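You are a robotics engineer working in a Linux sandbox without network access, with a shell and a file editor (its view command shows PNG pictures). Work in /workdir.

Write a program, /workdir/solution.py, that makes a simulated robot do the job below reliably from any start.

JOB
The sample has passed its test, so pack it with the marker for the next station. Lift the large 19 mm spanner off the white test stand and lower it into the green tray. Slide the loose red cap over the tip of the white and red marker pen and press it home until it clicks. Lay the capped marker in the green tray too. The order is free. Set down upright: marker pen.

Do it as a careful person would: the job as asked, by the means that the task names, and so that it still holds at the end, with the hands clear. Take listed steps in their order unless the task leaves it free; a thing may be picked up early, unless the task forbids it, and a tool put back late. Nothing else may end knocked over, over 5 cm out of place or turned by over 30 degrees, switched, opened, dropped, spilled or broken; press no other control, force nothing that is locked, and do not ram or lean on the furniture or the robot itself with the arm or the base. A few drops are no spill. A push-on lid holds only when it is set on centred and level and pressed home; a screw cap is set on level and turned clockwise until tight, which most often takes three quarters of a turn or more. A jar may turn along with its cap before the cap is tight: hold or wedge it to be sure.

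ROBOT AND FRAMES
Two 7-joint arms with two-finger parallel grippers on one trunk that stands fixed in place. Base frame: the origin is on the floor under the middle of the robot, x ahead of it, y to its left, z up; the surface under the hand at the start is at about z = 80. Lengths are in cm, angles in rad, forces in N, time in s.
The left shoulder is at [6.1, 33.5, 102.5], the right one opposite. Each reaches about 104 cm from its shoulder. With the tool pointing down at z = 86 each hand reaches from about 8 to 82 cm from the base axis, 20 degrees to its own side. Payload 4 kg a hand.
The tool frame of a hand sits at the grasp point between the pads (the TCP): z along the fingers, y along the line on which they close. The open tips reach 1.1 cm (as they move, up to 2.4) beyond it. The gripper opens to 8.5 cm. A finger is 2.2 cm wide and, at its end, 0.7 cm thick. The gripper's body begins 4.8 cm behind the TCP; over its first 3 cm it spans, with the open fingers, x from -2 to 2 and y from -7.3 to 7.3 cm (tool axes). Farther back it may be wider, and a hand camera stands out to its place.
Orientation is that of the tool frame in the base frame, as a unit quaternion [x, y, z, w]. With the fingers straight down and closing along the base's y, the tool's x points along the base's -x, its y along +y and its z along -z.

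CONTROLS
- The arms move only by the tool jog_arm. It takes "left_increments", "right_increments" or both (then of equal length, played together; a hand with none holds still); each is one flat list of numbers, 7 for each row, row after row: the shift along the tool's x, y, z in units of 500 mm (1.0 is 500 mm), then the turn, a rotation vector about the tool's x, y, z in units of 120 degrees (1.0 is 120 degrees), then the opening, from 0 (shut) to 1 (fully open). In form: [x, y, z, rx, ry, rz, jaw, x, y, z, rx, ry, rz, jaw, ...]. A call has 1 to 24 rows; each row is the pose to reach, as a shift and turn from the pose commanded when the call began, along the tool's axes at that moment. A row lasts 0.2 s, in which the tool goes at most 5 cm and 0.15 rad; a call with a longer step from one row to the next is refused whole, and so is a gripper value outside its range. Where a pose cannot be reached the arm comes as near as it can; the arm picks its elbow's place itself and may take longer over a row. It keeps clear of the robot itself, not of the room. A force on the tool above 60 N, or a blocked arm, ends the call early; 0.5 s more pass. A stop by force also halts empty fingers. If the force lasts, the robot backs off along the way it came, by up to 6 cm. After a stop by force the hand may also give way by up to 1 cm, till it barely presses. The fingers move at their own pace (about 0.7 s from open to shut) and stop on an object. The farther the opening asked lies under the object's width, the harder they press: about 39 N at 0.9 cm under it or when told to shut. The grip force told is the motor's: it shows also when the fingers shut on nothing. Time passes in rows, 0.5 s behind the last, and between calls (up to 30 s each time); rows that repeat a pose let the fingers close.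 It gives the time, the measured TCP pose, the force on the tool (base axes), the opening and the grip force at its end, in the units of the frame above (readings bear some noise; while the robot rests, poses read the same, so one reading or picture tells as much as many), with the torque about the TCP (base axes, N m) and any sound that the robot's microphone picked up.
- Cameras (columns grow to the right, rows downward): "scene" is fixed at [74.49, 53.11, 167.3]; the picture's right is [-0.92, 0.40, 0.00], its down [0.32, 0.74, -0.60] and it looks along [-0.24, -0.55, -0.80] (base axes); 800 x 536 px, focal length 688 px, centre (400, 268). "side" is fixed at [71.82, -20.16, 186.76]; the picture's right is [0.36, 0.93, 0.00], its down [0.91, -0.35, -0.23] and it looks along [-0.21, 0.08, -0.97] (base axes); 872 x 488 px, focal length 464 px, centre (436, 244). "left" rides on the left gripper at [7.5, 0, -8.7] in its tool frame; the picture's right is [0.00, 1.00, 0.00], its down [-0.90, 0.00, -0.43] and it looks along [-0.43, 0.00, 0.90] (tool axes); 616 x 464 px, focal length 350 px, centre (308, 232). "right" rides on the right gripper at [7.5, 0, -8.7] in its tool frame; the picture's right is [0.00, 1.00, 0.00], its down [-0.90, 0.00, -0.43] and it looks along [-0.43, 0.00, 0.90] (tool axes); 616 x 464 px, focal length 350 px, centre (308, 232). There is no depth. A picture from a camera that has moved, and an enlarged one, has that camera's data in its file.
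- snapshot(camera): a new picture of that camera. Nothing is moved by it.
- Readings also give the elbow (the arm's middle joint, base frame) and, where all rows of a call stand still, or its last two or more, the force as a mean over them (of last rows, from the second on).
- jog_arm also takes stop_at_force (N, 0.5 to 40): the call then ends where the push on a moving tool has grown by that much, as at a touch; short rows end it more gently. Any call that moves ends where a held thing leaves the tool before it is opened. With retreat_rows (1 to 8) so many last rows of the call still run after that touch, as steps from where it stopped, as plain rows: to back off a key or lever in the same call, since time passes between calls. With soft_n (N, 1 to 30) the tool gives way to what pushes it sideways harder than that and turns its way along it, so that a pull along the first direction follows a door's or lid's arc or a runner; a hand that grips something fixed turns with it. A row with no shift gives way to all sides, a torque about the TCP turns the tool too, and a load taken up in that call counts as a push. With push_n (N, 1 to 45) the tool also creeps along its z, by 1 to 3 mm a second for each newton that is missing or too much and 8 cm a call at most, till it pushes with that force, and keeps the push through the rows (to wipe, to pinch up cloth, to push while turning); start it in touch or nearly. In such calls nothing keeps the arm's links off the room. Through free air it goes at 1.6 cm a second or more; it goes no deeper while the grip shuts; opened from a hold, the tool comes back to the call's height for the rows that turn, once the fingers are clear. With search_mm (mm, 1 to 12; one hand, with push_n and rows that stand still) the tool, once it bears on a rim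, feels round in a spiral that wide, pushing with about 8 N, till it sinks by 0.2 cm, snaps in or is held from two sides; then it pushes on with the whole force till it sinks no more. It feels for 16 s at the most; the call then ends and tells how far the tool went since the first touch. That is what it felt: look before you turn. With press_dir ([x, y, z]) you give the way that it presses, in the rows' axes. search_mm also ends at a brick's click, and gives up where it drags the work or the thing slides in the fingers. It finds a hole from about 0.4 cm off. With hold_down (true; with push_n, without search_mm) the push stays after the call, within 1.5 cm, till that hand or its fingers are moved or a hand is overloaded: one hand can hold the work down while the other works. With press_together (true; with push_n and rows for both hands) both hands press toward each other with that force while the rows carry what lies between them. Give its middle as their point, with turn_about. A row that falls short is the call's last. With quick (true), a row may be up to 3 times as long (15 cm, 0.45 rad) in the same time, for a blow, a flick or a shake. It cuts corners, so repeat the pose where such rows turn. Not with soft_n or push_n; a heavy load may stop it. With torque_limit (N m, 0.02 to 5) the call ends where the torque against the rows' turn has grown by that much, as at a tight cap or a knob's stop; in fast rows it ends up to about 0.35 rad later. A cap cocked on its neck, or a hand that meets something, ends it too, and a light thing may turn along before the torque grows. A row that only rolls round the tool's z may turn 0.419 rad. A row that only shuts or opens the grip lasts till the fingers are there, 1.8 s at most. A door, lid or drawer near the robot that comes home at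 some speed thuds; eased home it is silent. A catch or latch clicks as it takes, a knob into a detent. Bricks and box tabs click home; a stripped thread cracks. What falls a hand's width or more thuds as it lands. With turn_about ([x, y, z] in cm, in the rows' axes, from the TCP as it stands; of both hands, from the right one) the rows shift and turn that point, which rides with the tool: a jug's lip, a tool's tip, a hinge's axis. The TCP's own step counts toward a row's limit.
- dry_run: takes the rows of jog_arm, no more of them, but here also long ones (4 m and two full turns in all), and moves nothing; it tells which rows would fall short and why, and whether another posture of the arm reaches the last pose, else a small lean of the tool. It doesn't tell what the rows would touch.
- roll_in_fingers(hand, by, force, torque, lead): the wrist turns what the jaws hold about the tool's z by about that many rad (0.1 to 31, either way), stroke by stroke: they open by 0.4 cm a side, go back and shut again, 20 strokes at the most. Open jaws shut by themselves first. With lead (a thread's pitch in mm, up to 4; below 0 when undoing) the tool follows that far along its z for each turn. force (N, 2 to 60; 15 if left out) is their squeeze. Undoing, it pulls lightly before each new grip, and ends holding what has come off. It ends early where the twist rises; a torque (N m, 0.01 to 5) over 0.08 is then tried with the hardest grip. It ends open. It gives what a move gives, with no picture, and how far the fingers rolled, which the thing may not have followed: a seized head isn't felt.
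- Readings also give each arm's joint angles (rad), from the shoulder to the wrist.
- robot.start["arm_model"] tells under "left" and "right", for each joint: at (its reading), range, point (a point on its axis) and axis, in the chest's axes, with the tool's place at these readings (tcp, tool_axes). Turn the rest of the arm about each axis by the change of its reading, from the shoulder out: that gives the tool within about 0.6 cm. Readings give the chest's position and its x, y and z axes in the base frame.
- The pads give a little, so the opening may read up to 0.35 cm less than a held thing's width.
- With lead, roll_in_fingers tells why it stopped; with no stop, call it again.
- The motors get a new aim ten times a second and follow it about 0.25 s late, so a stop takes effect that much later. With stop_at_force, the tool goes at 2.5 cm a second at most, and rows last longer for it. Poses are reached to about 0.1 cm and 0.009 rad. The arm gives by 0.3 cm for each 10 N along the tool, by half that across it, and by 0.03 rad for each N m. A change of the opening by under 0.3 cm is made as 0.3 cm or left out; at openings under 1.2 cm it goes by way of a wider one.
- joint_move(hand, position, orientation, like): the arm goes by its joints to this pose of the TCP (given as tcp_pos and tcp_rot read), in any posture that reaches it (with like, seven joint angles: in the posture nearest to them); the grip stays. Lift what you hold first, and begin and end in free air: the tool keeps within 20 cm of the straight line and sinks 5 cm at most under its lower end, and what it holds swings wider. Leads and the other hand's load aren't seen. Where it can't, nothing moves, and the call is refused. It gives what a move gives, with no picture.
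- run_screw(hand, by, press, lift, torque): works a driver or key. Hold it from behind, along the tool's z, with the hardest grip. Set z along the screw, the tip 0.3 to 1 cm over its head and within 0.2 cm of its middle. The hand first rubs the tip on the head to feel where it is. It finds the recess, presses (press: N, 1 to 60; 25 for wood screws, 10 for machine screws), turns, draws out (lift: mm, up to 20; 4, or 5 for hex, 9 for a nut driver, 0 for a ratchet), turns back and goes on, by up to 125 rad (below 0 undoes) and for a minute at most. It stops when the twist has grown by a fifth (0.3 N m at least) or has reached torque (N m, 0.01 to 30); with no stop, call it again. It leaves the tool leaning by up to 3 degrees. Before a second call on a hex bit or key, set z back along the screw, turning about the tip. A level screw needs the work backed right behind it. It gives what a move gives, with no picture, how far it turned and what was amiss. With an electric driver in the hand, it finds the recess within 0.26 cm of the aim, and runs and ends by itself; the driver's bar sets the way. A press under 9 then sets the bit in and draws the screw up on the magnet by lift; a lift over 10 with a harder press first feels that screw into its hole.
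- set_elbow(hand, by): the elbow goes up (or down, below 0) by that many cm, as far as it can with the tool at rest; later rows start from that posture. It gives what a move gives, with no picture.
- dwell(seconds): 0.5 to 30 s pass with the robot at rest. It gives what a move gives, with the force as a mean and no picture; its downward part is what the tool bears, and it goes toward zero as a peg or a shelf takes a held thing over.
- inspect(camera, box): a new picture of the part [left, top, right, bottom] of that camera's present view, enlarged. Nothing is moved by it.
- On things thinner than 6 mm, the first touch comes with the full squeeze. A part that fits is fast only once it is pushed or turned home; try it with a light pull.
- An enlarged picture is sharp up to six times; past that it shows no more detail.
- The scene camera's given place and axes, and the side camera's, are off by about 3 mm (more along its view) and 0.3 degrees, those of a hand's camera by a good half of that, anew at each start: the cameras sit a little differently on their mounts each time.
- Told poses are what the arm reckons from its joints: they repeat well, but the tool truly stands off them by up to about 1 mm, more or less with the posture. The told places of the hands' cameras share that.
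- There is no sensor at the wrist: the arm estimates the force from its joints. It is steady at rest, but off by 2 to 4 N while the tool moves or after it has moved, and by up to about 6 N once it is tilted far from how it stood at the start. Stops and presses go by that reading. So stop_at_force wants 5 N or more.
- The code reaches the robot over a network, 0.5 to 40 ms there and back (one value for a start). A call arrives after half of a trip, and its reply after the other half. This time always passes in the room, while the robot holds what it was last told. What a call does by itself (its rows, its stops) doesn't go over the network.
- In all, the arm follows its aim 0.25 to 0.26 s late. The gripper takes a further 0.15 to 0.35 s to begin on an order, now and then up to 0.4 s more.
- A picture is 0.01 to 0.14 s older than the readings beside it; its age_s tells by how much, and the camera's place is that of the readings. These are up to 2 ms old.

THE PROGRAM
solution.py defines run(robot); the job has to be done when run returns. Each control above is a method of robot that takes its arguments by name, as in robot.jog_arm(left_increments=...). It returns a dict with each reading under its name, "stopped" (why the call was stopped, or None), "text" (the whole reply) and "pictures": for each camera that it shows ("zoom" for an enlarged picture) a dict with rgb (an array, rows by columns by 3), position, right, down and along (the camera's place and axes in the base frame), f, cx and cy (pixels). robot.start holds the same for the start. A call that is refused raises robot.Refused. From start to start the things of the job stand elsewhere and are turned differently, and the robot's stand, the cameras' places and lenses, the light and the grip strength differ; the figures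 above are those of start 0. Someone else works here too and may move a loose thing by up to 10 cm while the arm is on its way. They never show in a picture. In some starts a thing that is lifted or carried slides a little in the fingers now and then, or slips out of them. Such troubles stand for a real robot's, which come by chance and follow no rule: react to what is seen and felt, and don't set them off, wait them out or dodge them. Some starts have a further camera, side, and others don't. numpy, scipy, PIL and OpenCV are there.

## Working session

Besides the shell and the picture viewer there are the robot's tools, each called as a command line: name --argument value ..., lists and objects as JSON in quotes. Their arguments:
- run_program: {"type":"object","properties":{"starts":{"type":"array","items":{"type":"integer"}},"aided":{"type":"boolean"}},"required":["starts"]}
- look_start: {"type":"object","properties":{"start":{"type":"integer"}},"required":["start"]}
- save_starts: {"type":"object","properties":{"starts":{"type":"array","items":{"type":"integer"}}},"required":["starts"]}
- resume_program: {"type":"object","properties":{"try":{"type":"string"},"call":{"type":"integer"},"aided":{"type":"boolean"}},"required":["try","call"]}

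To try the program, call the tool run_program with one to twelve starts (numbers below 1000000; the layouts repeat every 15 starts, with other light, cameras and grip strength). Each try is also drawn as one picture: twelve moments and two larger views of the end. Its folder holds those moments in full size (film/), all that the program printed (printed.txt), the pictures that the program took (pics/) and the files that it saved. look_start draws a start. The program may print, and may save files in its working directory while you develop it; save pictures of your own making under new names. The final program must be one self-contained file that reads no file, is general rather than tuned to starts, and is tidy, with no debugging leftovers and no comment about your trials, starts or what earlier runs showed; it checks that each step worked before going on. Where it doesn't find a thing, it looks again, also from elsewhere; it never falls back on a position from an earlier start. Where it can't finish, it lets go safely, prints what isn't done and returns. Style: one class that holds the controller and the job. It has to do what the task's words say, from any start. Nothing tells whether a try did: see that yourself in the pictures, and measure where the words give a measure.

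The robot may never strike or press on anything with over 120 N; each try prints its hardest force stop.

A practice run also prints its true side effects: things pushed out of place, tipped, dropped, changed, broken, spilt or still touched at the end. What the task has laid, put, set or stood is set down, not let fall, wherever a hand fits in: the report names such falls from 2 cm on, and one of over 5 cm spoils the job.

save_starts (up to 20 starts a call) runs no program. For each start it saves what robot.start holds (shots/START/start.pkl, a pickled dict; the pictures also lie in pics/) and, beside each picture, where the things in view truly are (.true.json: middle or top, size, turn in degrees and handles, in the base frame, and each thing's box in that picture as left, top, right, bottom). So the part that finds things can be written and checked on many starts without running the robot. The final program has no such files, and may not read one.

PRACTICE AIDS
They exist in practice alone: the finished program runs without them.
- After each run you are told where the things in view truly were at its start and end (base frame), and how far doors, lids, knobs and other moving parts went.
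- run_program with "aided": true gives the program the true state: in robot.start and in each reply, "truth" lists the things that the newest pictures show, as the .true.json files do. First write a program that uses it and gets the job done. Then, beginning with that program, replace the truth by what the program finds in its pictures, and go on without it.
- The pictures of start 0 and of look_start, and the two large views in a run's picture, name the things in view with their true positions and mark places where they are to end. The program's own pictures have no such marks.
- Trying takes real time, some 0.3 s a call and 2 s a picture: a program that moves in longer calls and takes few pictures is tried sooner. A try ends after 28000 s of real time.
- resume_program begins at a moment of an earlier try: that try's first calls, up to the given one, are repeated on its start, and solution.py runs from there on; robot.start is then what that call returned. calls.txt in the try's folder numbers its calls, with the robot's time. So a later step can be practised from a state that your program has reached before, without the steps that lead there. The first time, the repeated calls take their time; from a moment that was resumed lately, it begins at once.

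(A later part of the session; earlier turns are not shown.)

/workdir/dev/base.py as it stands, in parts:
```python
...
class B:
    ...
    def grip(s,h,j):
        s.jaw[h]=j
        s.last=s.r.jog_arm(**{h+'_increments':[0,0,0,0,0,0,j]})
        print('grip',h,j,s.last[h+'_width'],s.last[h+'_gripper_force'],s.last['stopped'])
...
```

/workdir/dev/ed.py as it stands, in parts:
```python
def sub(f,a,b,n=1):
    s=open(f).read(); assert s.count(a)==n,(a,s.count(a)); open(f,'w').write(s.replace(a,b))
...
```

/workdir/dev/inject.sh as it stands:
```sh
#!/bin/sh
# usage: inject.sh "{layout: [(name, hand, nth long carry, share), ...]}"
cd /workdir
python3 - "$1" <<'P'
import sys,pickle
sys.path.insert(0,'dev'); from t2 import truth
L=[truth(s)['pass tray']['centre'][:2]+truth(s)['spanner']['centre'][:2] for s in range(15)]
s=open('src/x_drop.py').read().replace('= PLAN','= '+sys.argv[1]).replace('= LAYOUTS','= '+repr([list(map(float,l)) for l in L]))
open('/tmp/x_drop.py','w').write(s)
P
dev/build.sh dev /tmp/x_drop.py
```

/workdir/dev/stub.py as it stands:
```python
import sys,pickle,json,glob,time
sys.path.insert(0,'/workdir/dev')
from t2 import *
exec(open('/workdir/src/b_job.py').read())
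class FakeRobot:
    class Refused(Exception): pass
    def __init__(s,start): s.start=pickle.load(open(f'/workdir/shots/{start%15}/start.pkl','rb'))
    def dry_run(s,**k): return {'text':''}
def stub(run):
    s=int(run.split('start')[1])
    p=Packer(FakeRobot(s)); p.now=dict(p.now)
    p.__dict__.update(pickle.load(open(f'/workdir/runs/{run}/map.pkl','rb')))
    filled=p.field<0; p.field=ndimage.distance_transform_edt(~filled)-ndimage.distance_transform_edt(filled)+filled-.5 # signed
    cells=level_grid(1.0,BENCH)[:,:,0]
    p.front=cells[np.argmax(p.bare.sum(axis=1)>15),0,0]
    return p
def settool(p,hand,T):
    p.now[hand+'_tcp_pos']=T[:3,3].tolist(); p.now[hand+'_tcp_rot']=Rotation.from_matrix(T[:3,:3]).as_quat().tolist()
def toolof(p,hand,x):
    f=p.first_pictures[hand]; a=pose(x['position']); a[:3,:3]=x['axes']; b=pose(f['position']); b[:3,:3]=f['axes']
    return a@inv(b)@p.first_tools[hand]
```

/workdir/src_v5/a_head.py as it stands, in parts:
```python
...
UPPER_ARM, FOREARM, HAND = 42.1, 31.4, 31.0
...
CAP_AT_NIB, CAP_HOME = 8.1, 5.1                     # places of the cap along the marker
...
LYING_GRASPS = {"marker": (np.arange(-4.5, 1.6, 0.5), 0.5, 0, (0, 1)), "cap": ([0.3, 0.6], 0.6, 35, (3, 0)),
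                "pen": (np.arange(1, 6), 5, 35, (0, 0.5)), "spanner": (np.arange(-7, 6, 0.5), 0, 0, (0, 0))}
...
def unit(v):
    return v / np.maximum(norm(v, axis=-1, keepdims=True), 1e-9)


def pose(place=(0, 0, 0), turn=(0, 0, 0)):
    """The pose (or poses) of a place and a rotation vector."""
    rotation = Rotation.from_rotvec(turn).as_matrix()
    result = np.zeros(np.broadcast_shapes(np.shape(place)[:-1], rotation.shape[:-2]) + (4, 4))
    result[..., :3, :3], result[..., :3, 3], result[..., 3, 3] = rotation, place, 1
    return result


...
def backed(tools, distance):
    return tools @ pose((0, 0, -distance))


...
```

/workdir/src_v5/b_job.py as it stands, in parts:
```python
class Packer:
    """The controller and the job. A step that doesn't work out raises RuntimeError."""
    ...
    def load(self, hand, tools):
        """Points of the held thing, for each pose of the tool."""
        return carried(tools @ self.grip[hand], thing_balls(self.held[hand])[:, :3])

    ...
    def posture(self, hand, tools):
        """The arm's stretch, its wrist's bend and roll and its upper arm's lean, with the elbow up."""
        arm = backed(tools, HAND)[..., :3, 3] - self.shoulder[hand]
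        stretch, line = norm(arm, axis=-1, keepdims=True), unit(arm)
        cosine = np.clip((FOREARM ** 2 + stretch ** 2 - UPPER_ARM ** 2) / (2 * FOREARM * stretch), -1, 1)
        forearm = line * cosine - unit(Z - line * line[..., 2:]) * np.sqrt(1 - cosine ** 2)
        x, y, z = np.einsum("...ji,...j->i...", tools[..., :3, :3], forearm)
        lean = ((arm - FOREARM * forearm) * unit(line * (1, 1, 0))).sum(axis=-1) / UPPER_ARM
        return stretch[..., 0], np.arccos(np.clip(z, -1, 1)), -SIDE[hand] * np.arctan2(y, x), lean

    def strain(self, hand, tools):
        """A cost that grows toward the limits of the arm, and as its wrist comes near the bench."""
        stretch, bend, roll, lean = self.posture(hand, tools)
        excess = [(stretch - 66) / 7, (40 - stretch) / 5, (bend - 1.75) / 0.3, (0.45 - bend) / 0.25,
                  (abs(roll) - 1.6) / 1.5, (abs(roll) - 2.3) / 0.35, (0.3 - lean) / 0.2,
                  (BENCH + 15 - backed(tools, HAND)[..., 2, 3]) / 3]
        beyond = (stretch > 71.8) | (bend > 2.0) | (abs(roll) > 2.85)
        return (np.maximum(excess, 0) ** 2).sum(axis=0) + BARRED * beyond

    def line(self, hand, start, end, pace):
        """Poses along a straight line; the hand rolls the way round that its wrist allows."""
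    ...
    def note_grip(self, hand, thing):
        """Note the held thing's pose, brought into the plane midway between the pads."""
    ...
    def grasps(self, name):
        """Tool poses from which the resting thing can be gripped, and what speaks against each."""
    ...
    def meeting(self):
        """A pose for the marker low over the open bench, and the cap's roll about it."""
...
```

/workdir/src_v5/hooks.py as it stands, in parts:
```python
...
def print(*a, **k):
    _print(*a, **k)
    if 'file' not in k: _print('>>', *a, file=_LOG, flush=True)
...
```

```bash
cd /workdir/dev; cat > t15.py <<'E'
from stub import *
def inward(p,hand,tools):
    arm=backed(tools,HAND)[...,:3,3]-p.shoulder[hand]; st=norm(arm,axis=-1,keepdims=True); line=unit(arm)
    c=np.clip((FOREARM**2+st**2-UPPER_ARM**2)/(2*FOREARM*st),-1,1); up=unit(Z-line*line[...,2:]); s=np.sqrt(1-c*c)
    return ((-line*s-up*c)*tools[...,:3,2]).sum(axis=-1)
plain=Packer.strain
runs={}
for f in sorted(glob.glob('/workdir/runs/*/map.pkl')):
    r=f.split('/')[-2]
    if r>'017': runs[int(r.split('start')[1])%15]=r
for lay in sorted(runs)[::2]:
    p=stub(runs[lay])
    for mode in('stand','lie'):
        if mode=='lie': p.rests['cap']=pose((55,-5,80.9))
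        t,c=p.grasps('cap'); 
        if mode=='stand': c=c+p.strain('left',t)
        p.held['left']='cap'; settool(p,'left',t[c.argmin()]); p.note_grip('left',p.rests.pop('cap'))
        if mode=='stand':
            t,c=p.grasps('marker'); c=c+p.strain('right',t); p.held['right']='marker'; settool(p,'right',t[c.argmin()]); p.note_grip('right',p.rests.pop('marker'))
        for k in(0,1):
            Packer.strain=(lambda s,h,T:plain(s,h,T)+np.maximum((-0.1-inward(s,h,T))/0.2,0)**2) if k else plain
            m,roll=p.meeting(); R=m@inv(p.grip['right']); L=m@roll@pose((CAP_HOME+3,0,0))@inv(p.grip['left'])
            print(lay,mode,k,'at',m[:3,3].round(),'axis',m[:3,0].round(1),'roll %.0f'%np.degrees(np.arctan2(roll[2,1],roll[1,1])),*['%s z%s st%.0f b%.1f r%.1f in%.2f s%.1f'%(h[0],T[:3,2].round(1),*p.posture(h,T)[:3],inward(p,h,T),plain(p,h,T)) for h,T in(('left',L),('right',R))])
        Packer.strain=plain
E
OMP_NUM_THREADS=1 python3 t15.py
```

```text
0 stand 0 at [57. -2. 87.] axis [0.  0.8 0.6] roll 90 l z[-0.2 -0.8 -0.6] st60 b1.4 r0.7 in0.62 s0.0 r z[ 0.3  0.6 -0.8] st46 b0.5 r2.1 in0.21 s0.1
0 stand 1 at [57. -2. 87.] axis [0.  0.8 0.6] roll 90 l z[-0.2 -0.8 -0.6] st60 b1.4 r0.7 in0.62 s0.0 r z[ 0.3  0.6 -0.8] st46 b0.5 r2.1 in0.21 s0.1
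0 lie 0 at [56. -2. 87.] axis [0.4 0.7 0.6] roll -90 l z[ 0.5 -0.6 -0.7] st40 b0.4 r-2.1 in-0.12 s0.1 r z[-0.2  0.7 -0.7] st58 b1.2 r1.5 in0.61 s0.0
0 lie 1 at [56. -2. 87.] axis [0.4 0.7 0.6] roll -90 l z[ 0.5 -0.6 -0.7] st40 b0.4 r-2.1 in-0.12 s0.1 r z[-0.2  0.7 -0.7] st58 b1.2 r1.5 in0.61 s0.0
2 stand 0 at [57. -2. 87.] axis [-0.4  0.7  0.6] roll 90 l z[ 0.1 -0.8 -0.6] st46 b1.0 r0.7 in0.28 s0.0 r z[-0.1  0.6 -0.8] st55 b1.0 r2.3 in0.58 s0.2
2 stand 1 at [57. -2. 87.] axis [-0.4  0.7  0.6] roll 90 l z[ 0.1 -0.8 -0.6] st46 b1.0 r0.7 in0.28 s0.0 r z[-0.1  0.6 -0.8] st55 b1.0 r2.3 in0.58 s0.2
2 lie 0 at [55. -2. 87.] axis [0.4 0.7 0.6] roll -90 l z[ 0.5 -0.6 -0.7] st39 b0.4 r-2.1 in-0.14 s0.1 r z[-0.2  0.7 -0.7] st57 b1.2 r1.5 in0.60 s0.0
2 lie 1 at [55. -2. 87.] axis [0.4 0.7 0.6] roll -90 l z[ 0.5 -0.6 -0.7] st39 b0.4 r-2.1 in-0.14 s0.1 r z[-0.2  0.7 -0.7] st57 b1.2 r1.5 in0.60 s0.0
4 stand 0 at [57. -7. 87.] axis [0.  0.8 0.6] roll 90 l z[-0.3 -0.8 -0.6] st60 b1.4 r0.4 in0.54 s0.0 r z[ 0.   0.6 -0.8] st53 b0.9 r1.9 in0.58 s0.0
4 stand 1 at [57. -7. 87.] axis [0.  0.8 0.6] roll 90 l z[-0.3 -0.8 -0.6] st60 b1.4 r0.4 in0.54 s0.0 r z[ 0.   0.6 -0.8] st53 b0.9 r1.9 in0.58 s0.0
4 lie 0 at [56. -2. 87.] axis [0.4 0.7 0.6] roll -90 l z[ 0.5 -0.6 -0.7] st40 b0.4 r-2.1 in-0.12 s0.1 r z[-0.2  0.7 -0.7] st58 b1.2 r1.5 in0.61 s0.0
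4 lie 1 at [56. -2. 87.] axis [0.4 0.7 0.6] roll -90 l z[ 0.5 -0.6 -0.7] st40 b0.4 r-2.1 in-0.12 s0.1 r z[-0.2  0.7 -0.7] st58 b1.2 r1.5 in0.61 s0.0
6 stand 0 at [ 63. -15.  87.] axis [-0.2  0.8  0.6] roll -90 l z[ 0.5 -0.7 -0.5] st43 b0.5 r-1.8 in-0.36 s0.0 r z[-0.2  0.6 -0.8] st63 b1.4 r2.1 in0.77 s0.1
6 stand 1 at [ 63. -15.  87.] axis [-0.4  0.7  0.6] roll 90 l z[ 0.1 -0.8 -0.6] st54 b0.9 r0.4 in0.26 s0.0 r z[-0.1  0.7 -0.7] st61 b1.3 r2.4 in0.70 s0.4
6 lie 0 at [ 61. -15.  87.] axis [0.2 0.8 0.6] roll -90 l z[ 0.7 -0.5 -0.5] st42 b0.5 r-1.2 in-0.48 s0.0 r z[-0.1  0.7 -0.7] st59 b1.3 r1.8 in0.68 s0.0
6 lie 1 at [ 61. -15.  87.] axis [0.4 0.7 0.6] roll -75 l z[ 0.4 -0.4 -0.8] st55 b0.4 r2.2 in0.36 s0.2 r z[-0.1  0.7 -0.7] st61 b1.4 r1.6 in0.66 s0.0
8 stand 0 at [51. -7. 87.] axis [0.2 0.8 0.6] roll 90 l z[-0.5 -0.7 -0.6] st63 b1.6 r0.5 in0.64 s0.0 r z[ 0.1  0.6 -0.8] st44 b0.7 r1.9 in0.32 s0.0
8 stand 1 at [51. -7. 87.] axis [0.2 0.8 0.6] roll 90 l z[-0.5 -0.7 -0.6] st63 b1.6 r0.5 in0.64 s0.0 r z[ 0.1  0.6 -0.8] st44 b0.7 r1.9 in0.32 s0.0
8 lie 0 at [ 55. -10.  86.] axis [0.5 0.8 0.3] roll -90 l z[ 0.4 -0.7 -0.6] st42 b0.6 r-2.1 in-0.26 s0.1 r z[-0.3  0.5 -0.8] st60 b1.3 r1.3 in0.81 s0.0
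8 lie 1 at [56. -3. 87.] axis [-0.4  0.7  0.6] roll 75 l z[-0.5 -0.6 -0.7] st65 b1.7 r0.3 in0.76 s0.0 r z[-0.1  0.6 -0.8] st54 b1.0 r2.3 in0.57 s0.2
10 stand 0 at [ 56. -14.  87.] axis [-0.2  0.8  0.6] roll 90 l z[-0.  -0.8 -0.6] st52 b1.0 r0.5 in0.25 s0.0 r z[-0.1  0.6 -0.8] st56 b1.2 r2.1 in0.74 s0.1
10 stand 1 at [ 56. -14.  87.] axis [-0.2  0.8  0.6] roll 90 l z[-0.  -0.8 -0.6] st52 b1.0 r0.5 in0.25 s0.0 r z[-0.1  0.6 -0.8] st56 b1.2 r2.1 in0.74 s0.1
10 lie 0 at [ 50. -17.  86.] axis [0.5 0.8 0.3] roll -90 l z[ 0.4 -0.7 -0.6] st40 b0.6 r-2.0 in-0.38 s0.1 r z[-0.3  0.5 -0.8] st54 b1.3 r1.4 in0.81 s0.0
10 lie 1 at [ 50. -11.  88.] axis [0.5 0.8 0.3] roll -75 l z[ 0.2 -0.5 -0.9] st50 b0.6 r2.3 in0.44 s0.2 r z[-0.5  0.6 -0.7] st61 b1.6 r1.3 in0.80 s0.0
12 stand 0 at [57. -2. 87.] axis [0.  0.8 0.6] roll 90 l z[-0.3 -0.8 -0.6] st60 b1.4 r0.5 in0.58 s0.0 r z[ 0.   0.6 -0.8] st54 b0.9 r1.8 in0.56 s0.0
12 stand 1 at [57. -2. 87.] axis [0.  0.8 0.6] roll 90 l z[-0.3 -0.8 -0.6] st60 b1.4 r0.5 in0.58 s0.0 r z[ 0.   0.6 -0.8] st54 b0.9 r1.8 in0.56 s0.0
12 lie 0 at [56. -2. 86.] axis [0.5 0.8 0.3] roll -90 l z[ 0.4 -0.7 -0.6] st41 b0.7 r-2.1 in-0.18 s0.1 r z[-0.3  0.5 -0.8] st62 b1.3 r1.1 in0.79 s0.0
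12 lie 1 at [56.  3. 86.] axis [0.5 0.8 0.3] roll -90 l z[ 0.4 -0.7 -0.6] st40 b0.8 r-2.2 in-0.11 s0.1 r z[-0.3  0.5 -0.8] st64 b1.3 r1.1 in0.78 s0.0
14 stand 0 at [56. -3. 87.] axis [0.  0.8 0.6] roll 90 l z[-0.3 -0.8 -0.6] st59 b1.4 r0.5 in0.57 s0.0 r z[ 0.   0.6 -0.8] st53 b0.9 r1.9 in0.55 s0.0
14 stand 1 at [56. -3. 87.] axis [0.  0.8 0.6] roll 90 l z[-0.3 -0.8 -0.6] st59 b1.4 r0.5 in0.57 s0.0 r z[ 0.   0.6 -0.8] st53 b0.9 r1.9 in0.55 s0.0
14 lie 0 at [55. -3. 86.] axis [0.5 0.8 0.3] roll -90 l z[ 0.4 -0.7 -0.6] st40 b0.7 r-2.1 in-0.21 s0.1 r z[-0.3  0.5 -0.8] st61 b1.3 r1.2 in0.78 s0.0
14 lie 1 at [57. -3. 86.] axis [-0.5  0.8  0.3] roll 75 l z[-0.4 -0.7 -0.6] st62 b1.5 r0.7 in0.67 s0.0 r z[ 0.1  0.4 -0.9] st54 b0.8 r2.1 in0.61 s0.1
```

```bash
cd /workdir; awk '{printf "%s:%s:%s ", $1,$2,substr($4,1,3)}' runs/036_start306/calls.txt | fold -w 200; echo; cat src/x_drop.py; cd dev; python3 - <<'E'
import re
s=open('t15.py').read()
s=s.replace("for lay in sorted(runs)[::2]:","for lay in sorted(runs)[::5]:").replace("for mode in('stand','lie'):","for mode in('stand',(0,0),(0,1),(20,0),(20,1),(35,0),(35,1)):")
s=s.replace("if mode=='lie': p.rests['cap']=pose((55,-5,80.9))","if mode!='stand': p.rests['cap']=pose((55,-5,80.9)); LYING_GRASPS['cap']=([0.6],0.6,mode[0],(3*mode[1],3-3*mode[1]))")
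s=s.replace("(-0.1-inward(s,h,T))/0.2","(0.05-inward(s,h,T))/0.3")
open('t15b.py','w').write(s)
E
OMP_NUM_THREADS=1 python3 t15b.py | cut -c1-150
```

```text
1:0.4:dry 2:5.3:jog 3:6.4:jog 4:6.4:sna 5:6.5:dry 6:9.3:jog 7:9.3:sna 8:9.4:dry 9:14.5:jog 10:15.8:jog 11:15.8:sna 12:15.9:dry 13:18.7:jog 14:18.7:sna 15:31.4:sna 16:31.4:sna 17:32.3:dry 18:37.1:jog 1
9:37.2:sna 20:39.2:jog 21:39.2:sna 22:40.0:jog 23:42.4:jog 24:43.1:jog 25:44.4:jog 26:45.9:jog 27:46.0:dry 28:51.0:jog 29:51.9:jog 30:52.2:dry 31:55.7:jog 32:55.7:sna 33:57.8:jog 34:57.9:sna 35:59.2:j
og 36:61.7:jog 37:62.4:jog 38:63.7:jog 39:65.2:jog 40:67.3:dry 41:72.2:jog 42:72.2:sna 43:72.7:dry 44:76.8:jog 45:77.7:jog 46:77.7:sna 47:78.1:sna 48:79.3:jog 49:79.4:sna 50:79.7:sna 51:80.8:jog 52:84
.5:jog 53:87.1:jog 54:88.6:jog 55:90.3:jog 56:90.3:sna 57:90.9:dry 58:94.8:jog 59:95.0:dry 60:99.9:jog 61:101.5:jog 62:101.7:dry 63:105.4:jog 64:105.4:sna 65:105.4:sna 66:106.5:dry 67:107.6:jog 68:111
.1:jog 69:114.3:jog 70:115.7:jog 71:117.2:jog 72:119.7:jog 73:119.8:sna 74:119.8:sna 75:120.2:dry 76:124.0:jog 77:124.4:dry 78:127.3:jog 79:127.7:dry 80:132.4:jog 81:132.4:sna 82:134.5:jog 83:134.5:sn
a 84:135.8:jog 85:138.2:jog 86:138.9:jog 87:140.0:jog 88:141.5:jog 89:141.5:sna 90:144.8:dry 91:149.7:jog 92:151.2:jog 93:151.2:sna 94:152.2:dry 95:153.5:jog 96:154.4:jog 97:157.7:jog 98:159.0:jog 99:
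159.7:jog 100:161.0:jog 101:162.3:jog 102:163.5:jog 103:164.4:jog 104:165.3:jog 105:165.4:dry 106:169.1:jog 107:169.5:dry 108:174.5:jog 109:174.5:sna 110:176.6:jog 111:176.6:sna 112:177.4:jog 113:179.
9:jog 114:180.7:jog 115:182.2:jog 116:183.7:jog 117:186.0:dry 118:190.9:jog 119:192.4:jog 120:192.6:dry 121:195.7:jog 122:195.7:sna 123:195.7:sna 124:196.6:dry 125:197.7:jog 126:201.2:jog 127:204.2:jo
g 128:205.6:jog 129:206.3:jog 130:207.6:jog 131:210.2:jog 132:210.2:sna 133:210.2:ins 134:210.5:dry 135:213.6:jog 136:213.8:dry 137:218.5:jog 138:218.5:ins 139:219.0:dry 140:221.5:jog 

# ---------------- injected drops (practice only) ----------------
import os as _os
_PLAN = PLAN
_plain_follow = Packer.follow
_count = {}
def _follow(self, hand, path):
    name = self.held[hand]
    if name and len(path) > 6:
        key = (name, hand); _count[key] = _count.get(key, 0) + 1
        for n, h, k, share in _PLAN.get(self._layout, []):
            if (n, h, k) == (name, hand, _count[key]):
                cut = max(int(share * len(path)), 1)
                _plain_follow(self, hand, path[:cut])
                _log('   INJECT drop', name, _show(self.held_pose(hand)))
                self.now = self.robot.jog_arm(**{hand + '_increments': [0, 0, 0, 0, 0, 0, 0.45] * 4})
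                self.set_opening(hand, 0.0)
    _plain_follow(self, hand, path)
Packer.follow = _follow
_plain_survey = Packer.survey
_LAYOUTS = LAYOUTS
def _survey(self):
    _plain_survey(self)
    self._layout = int(np.argmin(norm(np.array(_LAYOUTS) - [*self.rests['tray'][:2, 3], *self.rests['spanner'][:2, 3]], axis=1)))
    _log('layout', self._layout, _os.getcwd())
Packer.survey = _survey
0 stand 0 at [57. -2. 87.] axis [0.  0.8 0.6] roll 90 l z[-0.2 -0.8 -0.6] st60 b1.4 r0.7 in0.62 s0.0 r z[ 0.3  0.6 -0.8] st46 b0.5 r2.1 in0.21 s0.1
0 stand 1 at [57. -2. 87.] axis [0.  0.8 0.6] roll 90 l z[-0.2 -0.8 -0.6] st60 b1.4 r0.7 in0.62 s0.0 r z[ 0.3  0.6 -0.8] st46 b0.5 r2.1 in0.21 s0.1
0 (0, 0) 0 at [ 60. -10.  86.] axis [0.5 0.8 0.3] roll -90 l z[ 0.8 -0.3 -0.5] st41 b0.7 r2.2 in-0.56 s0.2 r z[-0.3  0.5 -0.8] st65 b1.4 r1.2 in0.84 s
0 (0, 0) 1 at [56. -2. 86.] axis [0.5 0.8 0.3] roll -75 l z[ 0.7 -0.1 -0.7] st39 b0.4 r2.6 in-0.25 s1.3 r z[-0.3  0.5 -0.8] st62 b1.3 r1.1 in0.79 s0.0
0 (0, 1) 0 at [ 60. -10.  86.] axis [0.5 0.8 0.3] roll -90 l z[ 0.8 -0.3 -0.5] st41 b0.7 r-0.9 in-0.56 s0.0 r z[-0.3  0.5 -0.8] st65 b1.4 r1.2 in0.84 
0 (0, 1) 1 at [56. -7. 88.] axis [0.5 0.8 0.3] roll -90 l z[ 0.7 -0.1 -0.7] st43 b0.4 r-0.2 in-0.10 s0.0 r z[-0.5  0.6 -0.7] st67 b1.7 r1.2 in0.77 s0.
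0 (20, 0) 0 at [ 60. -10.  86.] axis [0.5 0.8 0.3] roll -90 l z[ 0.6 -0.5 -0.6] st42 b0.5 r1.5 in-0.45 s0.0 r z[-0.3  0.5 -0.8] st65 b1.4 r1.2 in0.84 
0 (20, 0) 1 at [56. -2. 88.] axis [0.5 0.8 0.3] roll -75 l z[ 0.4 -0.3 -0.9] st49 b0.4 r-1.2 in0.41 s0.0 r z[-0.5  0.6 -0.7] st68 b1.7 r1.1 in0.75 s0.
0 (20, 1) 0 at [ 60. -10.  86.] axis [0.5 0.8 0.3] roll -90 l z[ 0.6 -0.5 -0.6] st42 b0.5 r-1.6 in-0.45 s0.0 r z[-0.3  0.5 -0.8] st65 b1.4 r1.2 in0.84
0 (20, 1) 1 at [56. -2. 88.] axis [0.5 0.8 0.3] roll -75 l z[ 0.4 -0.3 -0.9] st49 b0.4 r2.0 in0.41 s0.1 r z[-0.5  0.6 -0.7] st68 b1.7 r1.1 in0.75 s0.1
0 (35, 0) 0 at [56. -2. 88.] axis [0.5 0.8 0.3] roll -90 l z[ 0.3 -0.6 -0.7] st46 b0.6 r0.1 in0.18 s0.0 r z[-0.5  0.6 -0.7] st68 b1.7 r1.1 in0.75 s0.1
0 (35, 0) 1 at [56. -2. 88.] axis [0.5 0.8 0.3] roll -90 l z[ 0.3 -0.6 -0.7] st46 b0.6 r0.1 in0.18 s0.0 r z[-0.5  0.6 -0.7] st68 b1.7 r1.1 in0.75 s0.1
0 (35, 1) 0 at [56. -2. 87.] axis [0.4 0.7 0.6] roll -90 l z[ 0.5 -0.6 -0.7] st40 b0.4 r-2.1 in-0.12 s0.1 r z[-0.2  0.7 -0.7] st58 b1.2 r1.5 in0.61 s0
0 (35, 1) 1 at [58. -2. 87.] axis [-0.4  0.7  0.6] roll 75 l z[-0.5 -0.6 -0.7] st67 b1.7 r0.3 in0.76 s0.0 r z[-0.1  0.6 -0.8] st56 b1.0 r2.3 in0.59 s0
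5 stand 0 at [ 61. -13.  87.] axis [-0.2  0.8  0.6] roll 90 l z[-0.  -0.8 -0.6] st56 b1.1 r0.4 in0.33 s0.0 r z[-0.1  0.6 -0.8] st61 b1.3 r2.0 in0.78 s
5 stand 1 at [ 61. -13.  87.] axis [-0.2  0.8  0.6] roll 90 l z[-0.  -0.8 -0.6] st56 b1.1 r0.4 in0.33 s0.0 r z[-0.1  0.6 -0.8] st61 b1.3 r2.0 in0.78 s
5 (0, 0) 0 at [ 59. -13.  86.] axis [0.5 0.8 0.3] roll -90 l z[ 0.8 -0.3 -0.5] st43 b0.7 r2.3 in-0.51 s0.2 r z[-0.3  0.5 -0.8] st63 b1.4 r1.3 in0.84 s
5 (0, 0) 1 at [ 56. -17.  88.] axis [0.5 0.8 0.3] roll -90 l z[ 0.8 -0.3 -0.5] st44 b0.7 r2.4 in-0.41 s0.4 r z[-0.3  0.5 -0.8] st61 b1.4 r1.3 in0.85 s
5 (0, 1) 0 at [ 59. -13.  86.] axis [0.5 0.8 0.3] roll -90 l z[ 0.8 -0.3 -0.5] st43 b0.7 r-0.9 in-0.51 s0.0 r z[-0.3  0.5 -0.8] st63 b1.4 r1.3 in0.84 
5 (0, 1) 1 at [56. -9. 88.] axis [0.5 0.8 0.3] roll -90 l z[ 0.7 -0.1 -0.7] st44 b0.5 r-0.1 in-0.07 s0.0 r z[-0.5  0.6 -0.7] st67 b1.7 r1.2 in0.78 s0.
5 (20, 0) 0 at [ 59. -13.  88.] axis [0.5 0.8 0.3] roll -90 l z[ 0.6 -0.5 -0.6] st43 b0.4 r1.5 in-0.40 s0.0 r z[-0.3  0.5 -0.8] st64 b1.5 r1.2 in0.85 
5 (20, 0) 1 at [56. -9. 86.] axis [0.5 0.8 0.3] roll -75 l z[ 0.4 -0.3 -0.9] st51 b0.4 r-1.4 in0.41 s0.0 r z[-0.5  0.6 -0.7] st67 b1.7 r1.2 in0.79 s0.
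5 (20, 1) 0 at [56. -9. 87.] axis [0.4 0.7 0.6] roll -90 l z[ 0.7 -0.4 -0.6] st39 b0.4 r-0.9 in-0.40 s0.1 r z[-0.2  0.7 -0.7] st57 b1.2 r1.6 in0.65 s0
5 (20, 1) 1 at [56. -9. 86.] axis [0.5 0.8 0.3] roll -75 l z[ 0.4 -0.3 -0.9] st51 b0.4 r1.7 in0.41 s0.0 r z[-0.5  0.6 -0.7] st67 b1.7 r1.2 in0.79 s0.0
5 (35, 0) 0 at [56. -9. 88.] axis [0.5 0.8 0.3] roll -90 l z[ 0.3 -0.6 -0.7] st48 b0.5 r-0.0 in0.16 s0.0 r z[-0.5  0.6 -0.7] st67 b1.7 r1.2 in0.78 s0.
5 (35, 0) 1 at [56. -9. 88.] axis [0.5 0.8 0.3] roll -90 l z[ 0.3 -0.6 -0.7] st48 b0.5 r-0.0 in0.16 s0.0 r z[-0.5  0.6 -0.7] st67 b1.7 r1.2 in0.78 s0.
5 (35, 1) 0 at [ 56. -18.  86.] axis [0.2 0.9 0.3] roll -90 l z[ 0.6 -0.6 -0.6] st42 b0.5 r-1.7 in-0.42 s0.0 r z[-0.4  0.4 -0.8] st65 b1.6 r1.5 in0.90
5 (35, 1) 1 at [56. -9. 88.] axis [0.5 0.8 0.3] roll -75 l z[ 0.2 -0.5 -0.9] st54 b0.7 r2.3 in0.52 s0.2 r z[-0.5  0.6 -0.7] st67 b1.7 r1.2 in0.78 s0.0
10 stand 0 at [ 56. -14.  87.] axis [-0.2  0.8  0.6] roll 90 l z[-0.  -0.8 -0.6] st52 b1.0 r0.5 in0.25 s0.0 r z[-0.1  0.6 -0.8] st56 b1.2 r2.1 in0.74 
10 stand 1 at [ 56. -14.  87.] axis [-0.2  0.8  0.6] roll 90 l z[-0.  -0.8 -0.6] st52 b1.0 r0.5 in0.25 s0.0 r z[-0.1  0.6 -0.8] st56 b1.2 r2.1 in0.74 
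10 (0, 0) 0 at [ 54. -14.  86.] axis [0.5 0.8 0.3] roll -90 l z[ 0.8 -0.3 -0.5] st40 b0.8 r2.3 in-0.51 s0.2 r z[-0.3  0.5 -0.8] st58 b1.3 r1.3 in0.82 
10 (0, 0) 1 at [ 54. -20.  86.] axis [0.5 0.8 0.3] roll -90 l z[ 0.8 -0.3 -0.5] st45 b0.7 r2.4 in-0.39 s0.4 r z[-0.3  0.5 -0.8] st58 b1.4 r1.4 in0.85 
10 (0, 1) 0 at [ 50. -17.  86.] axis [0.5 0.8 0.3] roll -90 l z[ 0.8 -0.3 -0.5] st40 b0.8 r-0.8 in-0.45 s0.0 r z[-0.3  0.5 -0.8] st54 b1.3 r1.4 in0.81
10 (0, 1) 1 at [ 50. -11.  88.] axis [0.5 0.8 0.3] roll -90 l z[ 0.7 -0.1 -0.7] st42 b0.5 r-0.2 in-0.05 s0.0 r z[-0.5  0.6 -0.7] st61 b1.6 r1.3 in0.80
10 (20, 0) 0 at [ 54. -20.  86.] axis [0.5 0.8 0.3] roll -90 l z[ 0.6 -0.5 -0.6] st43 b0.5 r1.8 in-0.45 s0.0 r z[-0.3  0.5 -0.8] st58 b1.4 r1.4 in0.85
10 (20, 0) 1 at [ 50. -11.  88.] axis [0.5 0.8 0.3] roll -75 l z[ 0.4 -0.3 -0.9] st49 b0.4 r-1.6 in0.41 s0.0 r z[-0.5  0.6 -0.7] st61 b1.6 r1.3 in0.80
10 (20, 1) 0 at [ 54. -20.  86.] axis [0.5 0.8 0.3] roll -90 l z[ 0.6 -0.5 -0.6] st43 b0.5 r-1.3 in-0.45 s0.0 r z[-0.3  0.5 -0.8] st58 b1.4 r1.4 in0.8
10 (20, 1) 1 at [ 50. -11.  88.] axis [0.5 0.8 0.3] roll -75 l z[ 0.4 -0.3 -0.9] st49 b0.4 r1.5 in0.41 s0.0 r z[-0.5  0.6 -0.7] st61 b1.6 r1.3 in0.80 
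10 (35, 0) 0 at [ 50. -17.  86.] axis [0.5 0.8 0.3] roll -90 l z[ 0.4 -0.7 -0.6] st40 b0.6 r1.2 in-0.38 s0.0 r z[-0.3  0.5 -0.8] st54 b1.3 r1.4 in0.81
10 (35, 0) 1 at [ 50. -11.  88.] axis [0.5 0.8 0.3] roll -90 l z[ 0.3 -0.6 -0.7] st43 b0.4 r0.1 in0.06 s0.1 r z[-0.5  0.6 -0.7] st61 b1.6 r1.3 in0.80 
10 (35, 1) 0 at [ 50. -17.  86.] axis [0.5 0.8 0.3] roll -90 l z[ 0.4 -0.7 -0.6] st40 b0.6 r-2.0 in-0.38 s0.1 r z[-0.3  0.5 -0.8] st54 b1.3 r1.4 in0.8
10 (35, 1) 1 at [ 50. -11.  88.] axis [0.5 0.8 0.3] roll -75 l z[ 0.2 -0.5 -0.9] st50 b0.6 r2.3 in0.44 s0.2 r z[-0.5  0.6 -0.7] st61 b1.6 r1.3 in0.80 
```

View /workdir/runs/036_start306/film.png

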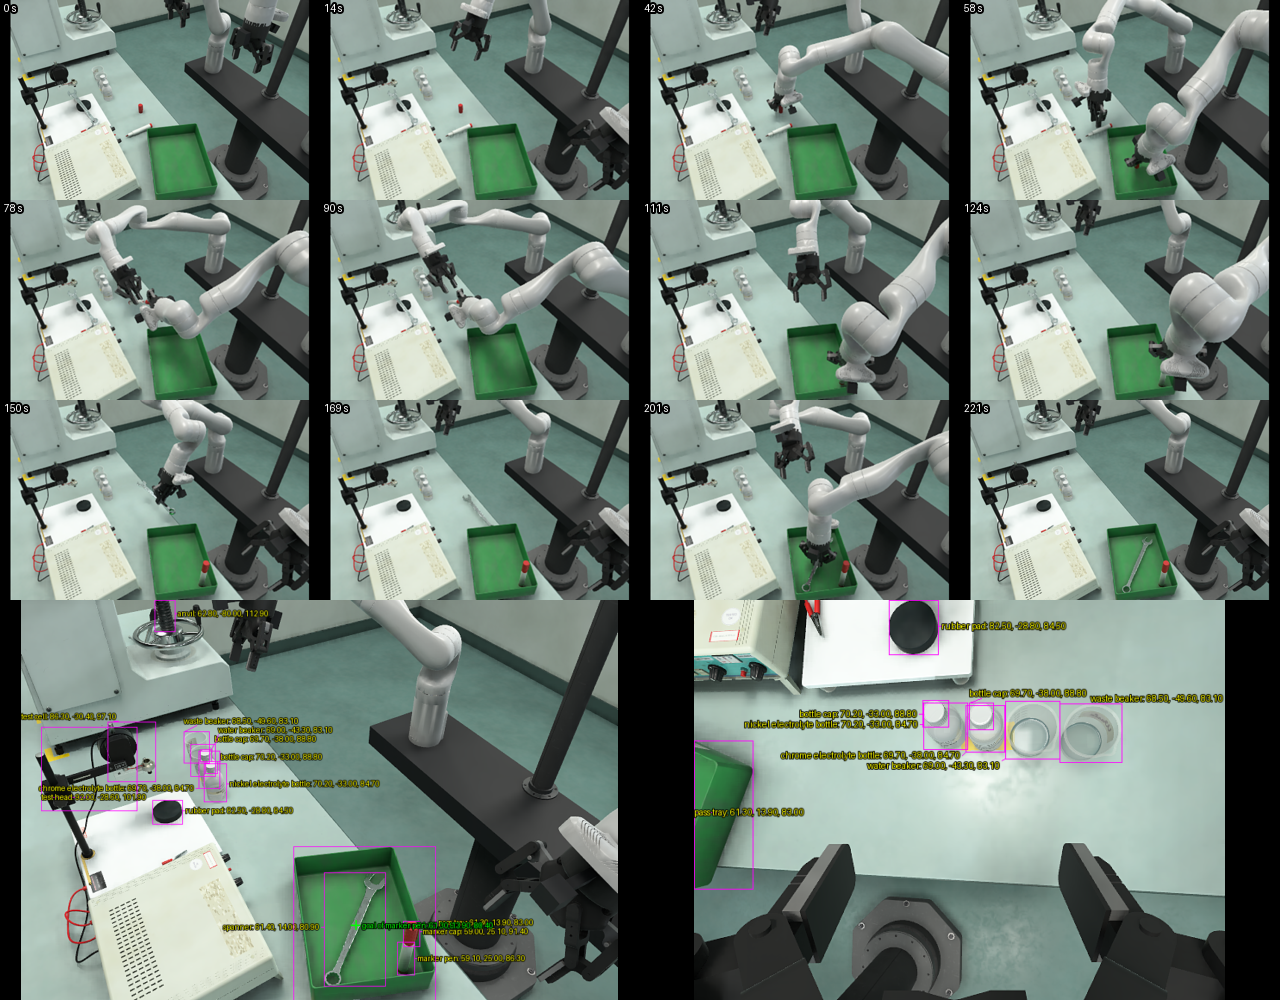

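```bash
cd /workdir/dev; python3 - <<'E'
from ed import *
sub(B,'''        """The arm's stretch, its wrist's bend and roll and its upper arm's lean, with the elbow up."""
''','''        """With the elbow up: the arm's stretch, the wrist's bend, roll and lift, the upper arm's lean."""
''')
sub(B,'''        forearm = line * cosine - unit(Z - line * line[..., 2:]) * np.sqrt(1 - cosine ** 2)
''','''        up, sine = unit(Z - line * line[..., 2:]), np.sqrt(1 - cosine ** 2)
        forearm = line * cosine - up * sine
''')
sub(B,'''        lean = ((arm - FOREARM''','''        lift = (tools[..., :3, 2] * (line * sine + up * cosine)).sum(axis=-1)
        lean = ((arm - FOREARM''')
sub(B,"np.arctan2(y, x), lean\n","np.arctan2(y, x), lift, lean\n")
sub(B,"stretch, bend, roll, lean = self.posture","stretch, bend, roll, lift, lean = self.posture")
sub(B,'''(abs(roll) - 2.3) / 0.35, (0.3 - lean) / 0.2,
''','''(abs(roll) - 2.3) / 0.35, (lift - 0.3) / 0.2, (0.3 - lean) / 0.2,
''')
E
grep -n "posture(" ../src/b_job.py; awk 'length>115' ../src/b_job.py
cat > t16.py <<'E'
# how the new term bears on the poses at which earlier runs paused
from stub import *
import re
def calls(f):
    with open(f,'rb') as h:
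        while True:
            try: yield pickle.load(h)
            except EOFError: return
p=stub('035_start229'); n=0
for f in sorted(glob.glob('/workdir/runs/*/calls.pkl')):
    if f.split('/')[-2]<'019': continue
    o=[]
    for c in calls(f):
        if c[1]!='jog_arm': continue
        h='left' if 'left_increments' in c[2] else 'right'; r=c[3]; n+=1
        T=pose(r[h+'_tcp_pos'],Rotation.from_quat(r[h+'_tcp_rot']).as_rotvec())
        l=p.posture(h,T)[3]
        if l>0.45: o.append('%d%s%.2f'%(c[0],h[0],l))
    if o: print(f.split('/')[-2],len(o),*o[::max(len(o)//6,1)])
print(n)
E
OMP_NUM_THREADS=1 python3 t16.py; cd ..; dev/inject.sh "{l: [('cap','left',1+(l%2),0.5)] for l in range(15)}"
```

```text
84:    def posture(self, hand, tools):
98:        stretch, bend, roll, lift, lean = self.posture(hand, tools)
111:        wrist = self.now[hand + "_joint angles"][6] if unturned else self.posture(hand, start)[2]
119:            if abs(roll) < 0.3 or abs(np.unwrap([wrist, *self.posture(hand, paths[-1])[2]])[-1]) < np.pi + 0.01:
021_start46 7 170l0.61 171l0.62 174l0.61 177l0.59 178l0.61 179l0.61 205r0.45
2947
1549 solution.py
```

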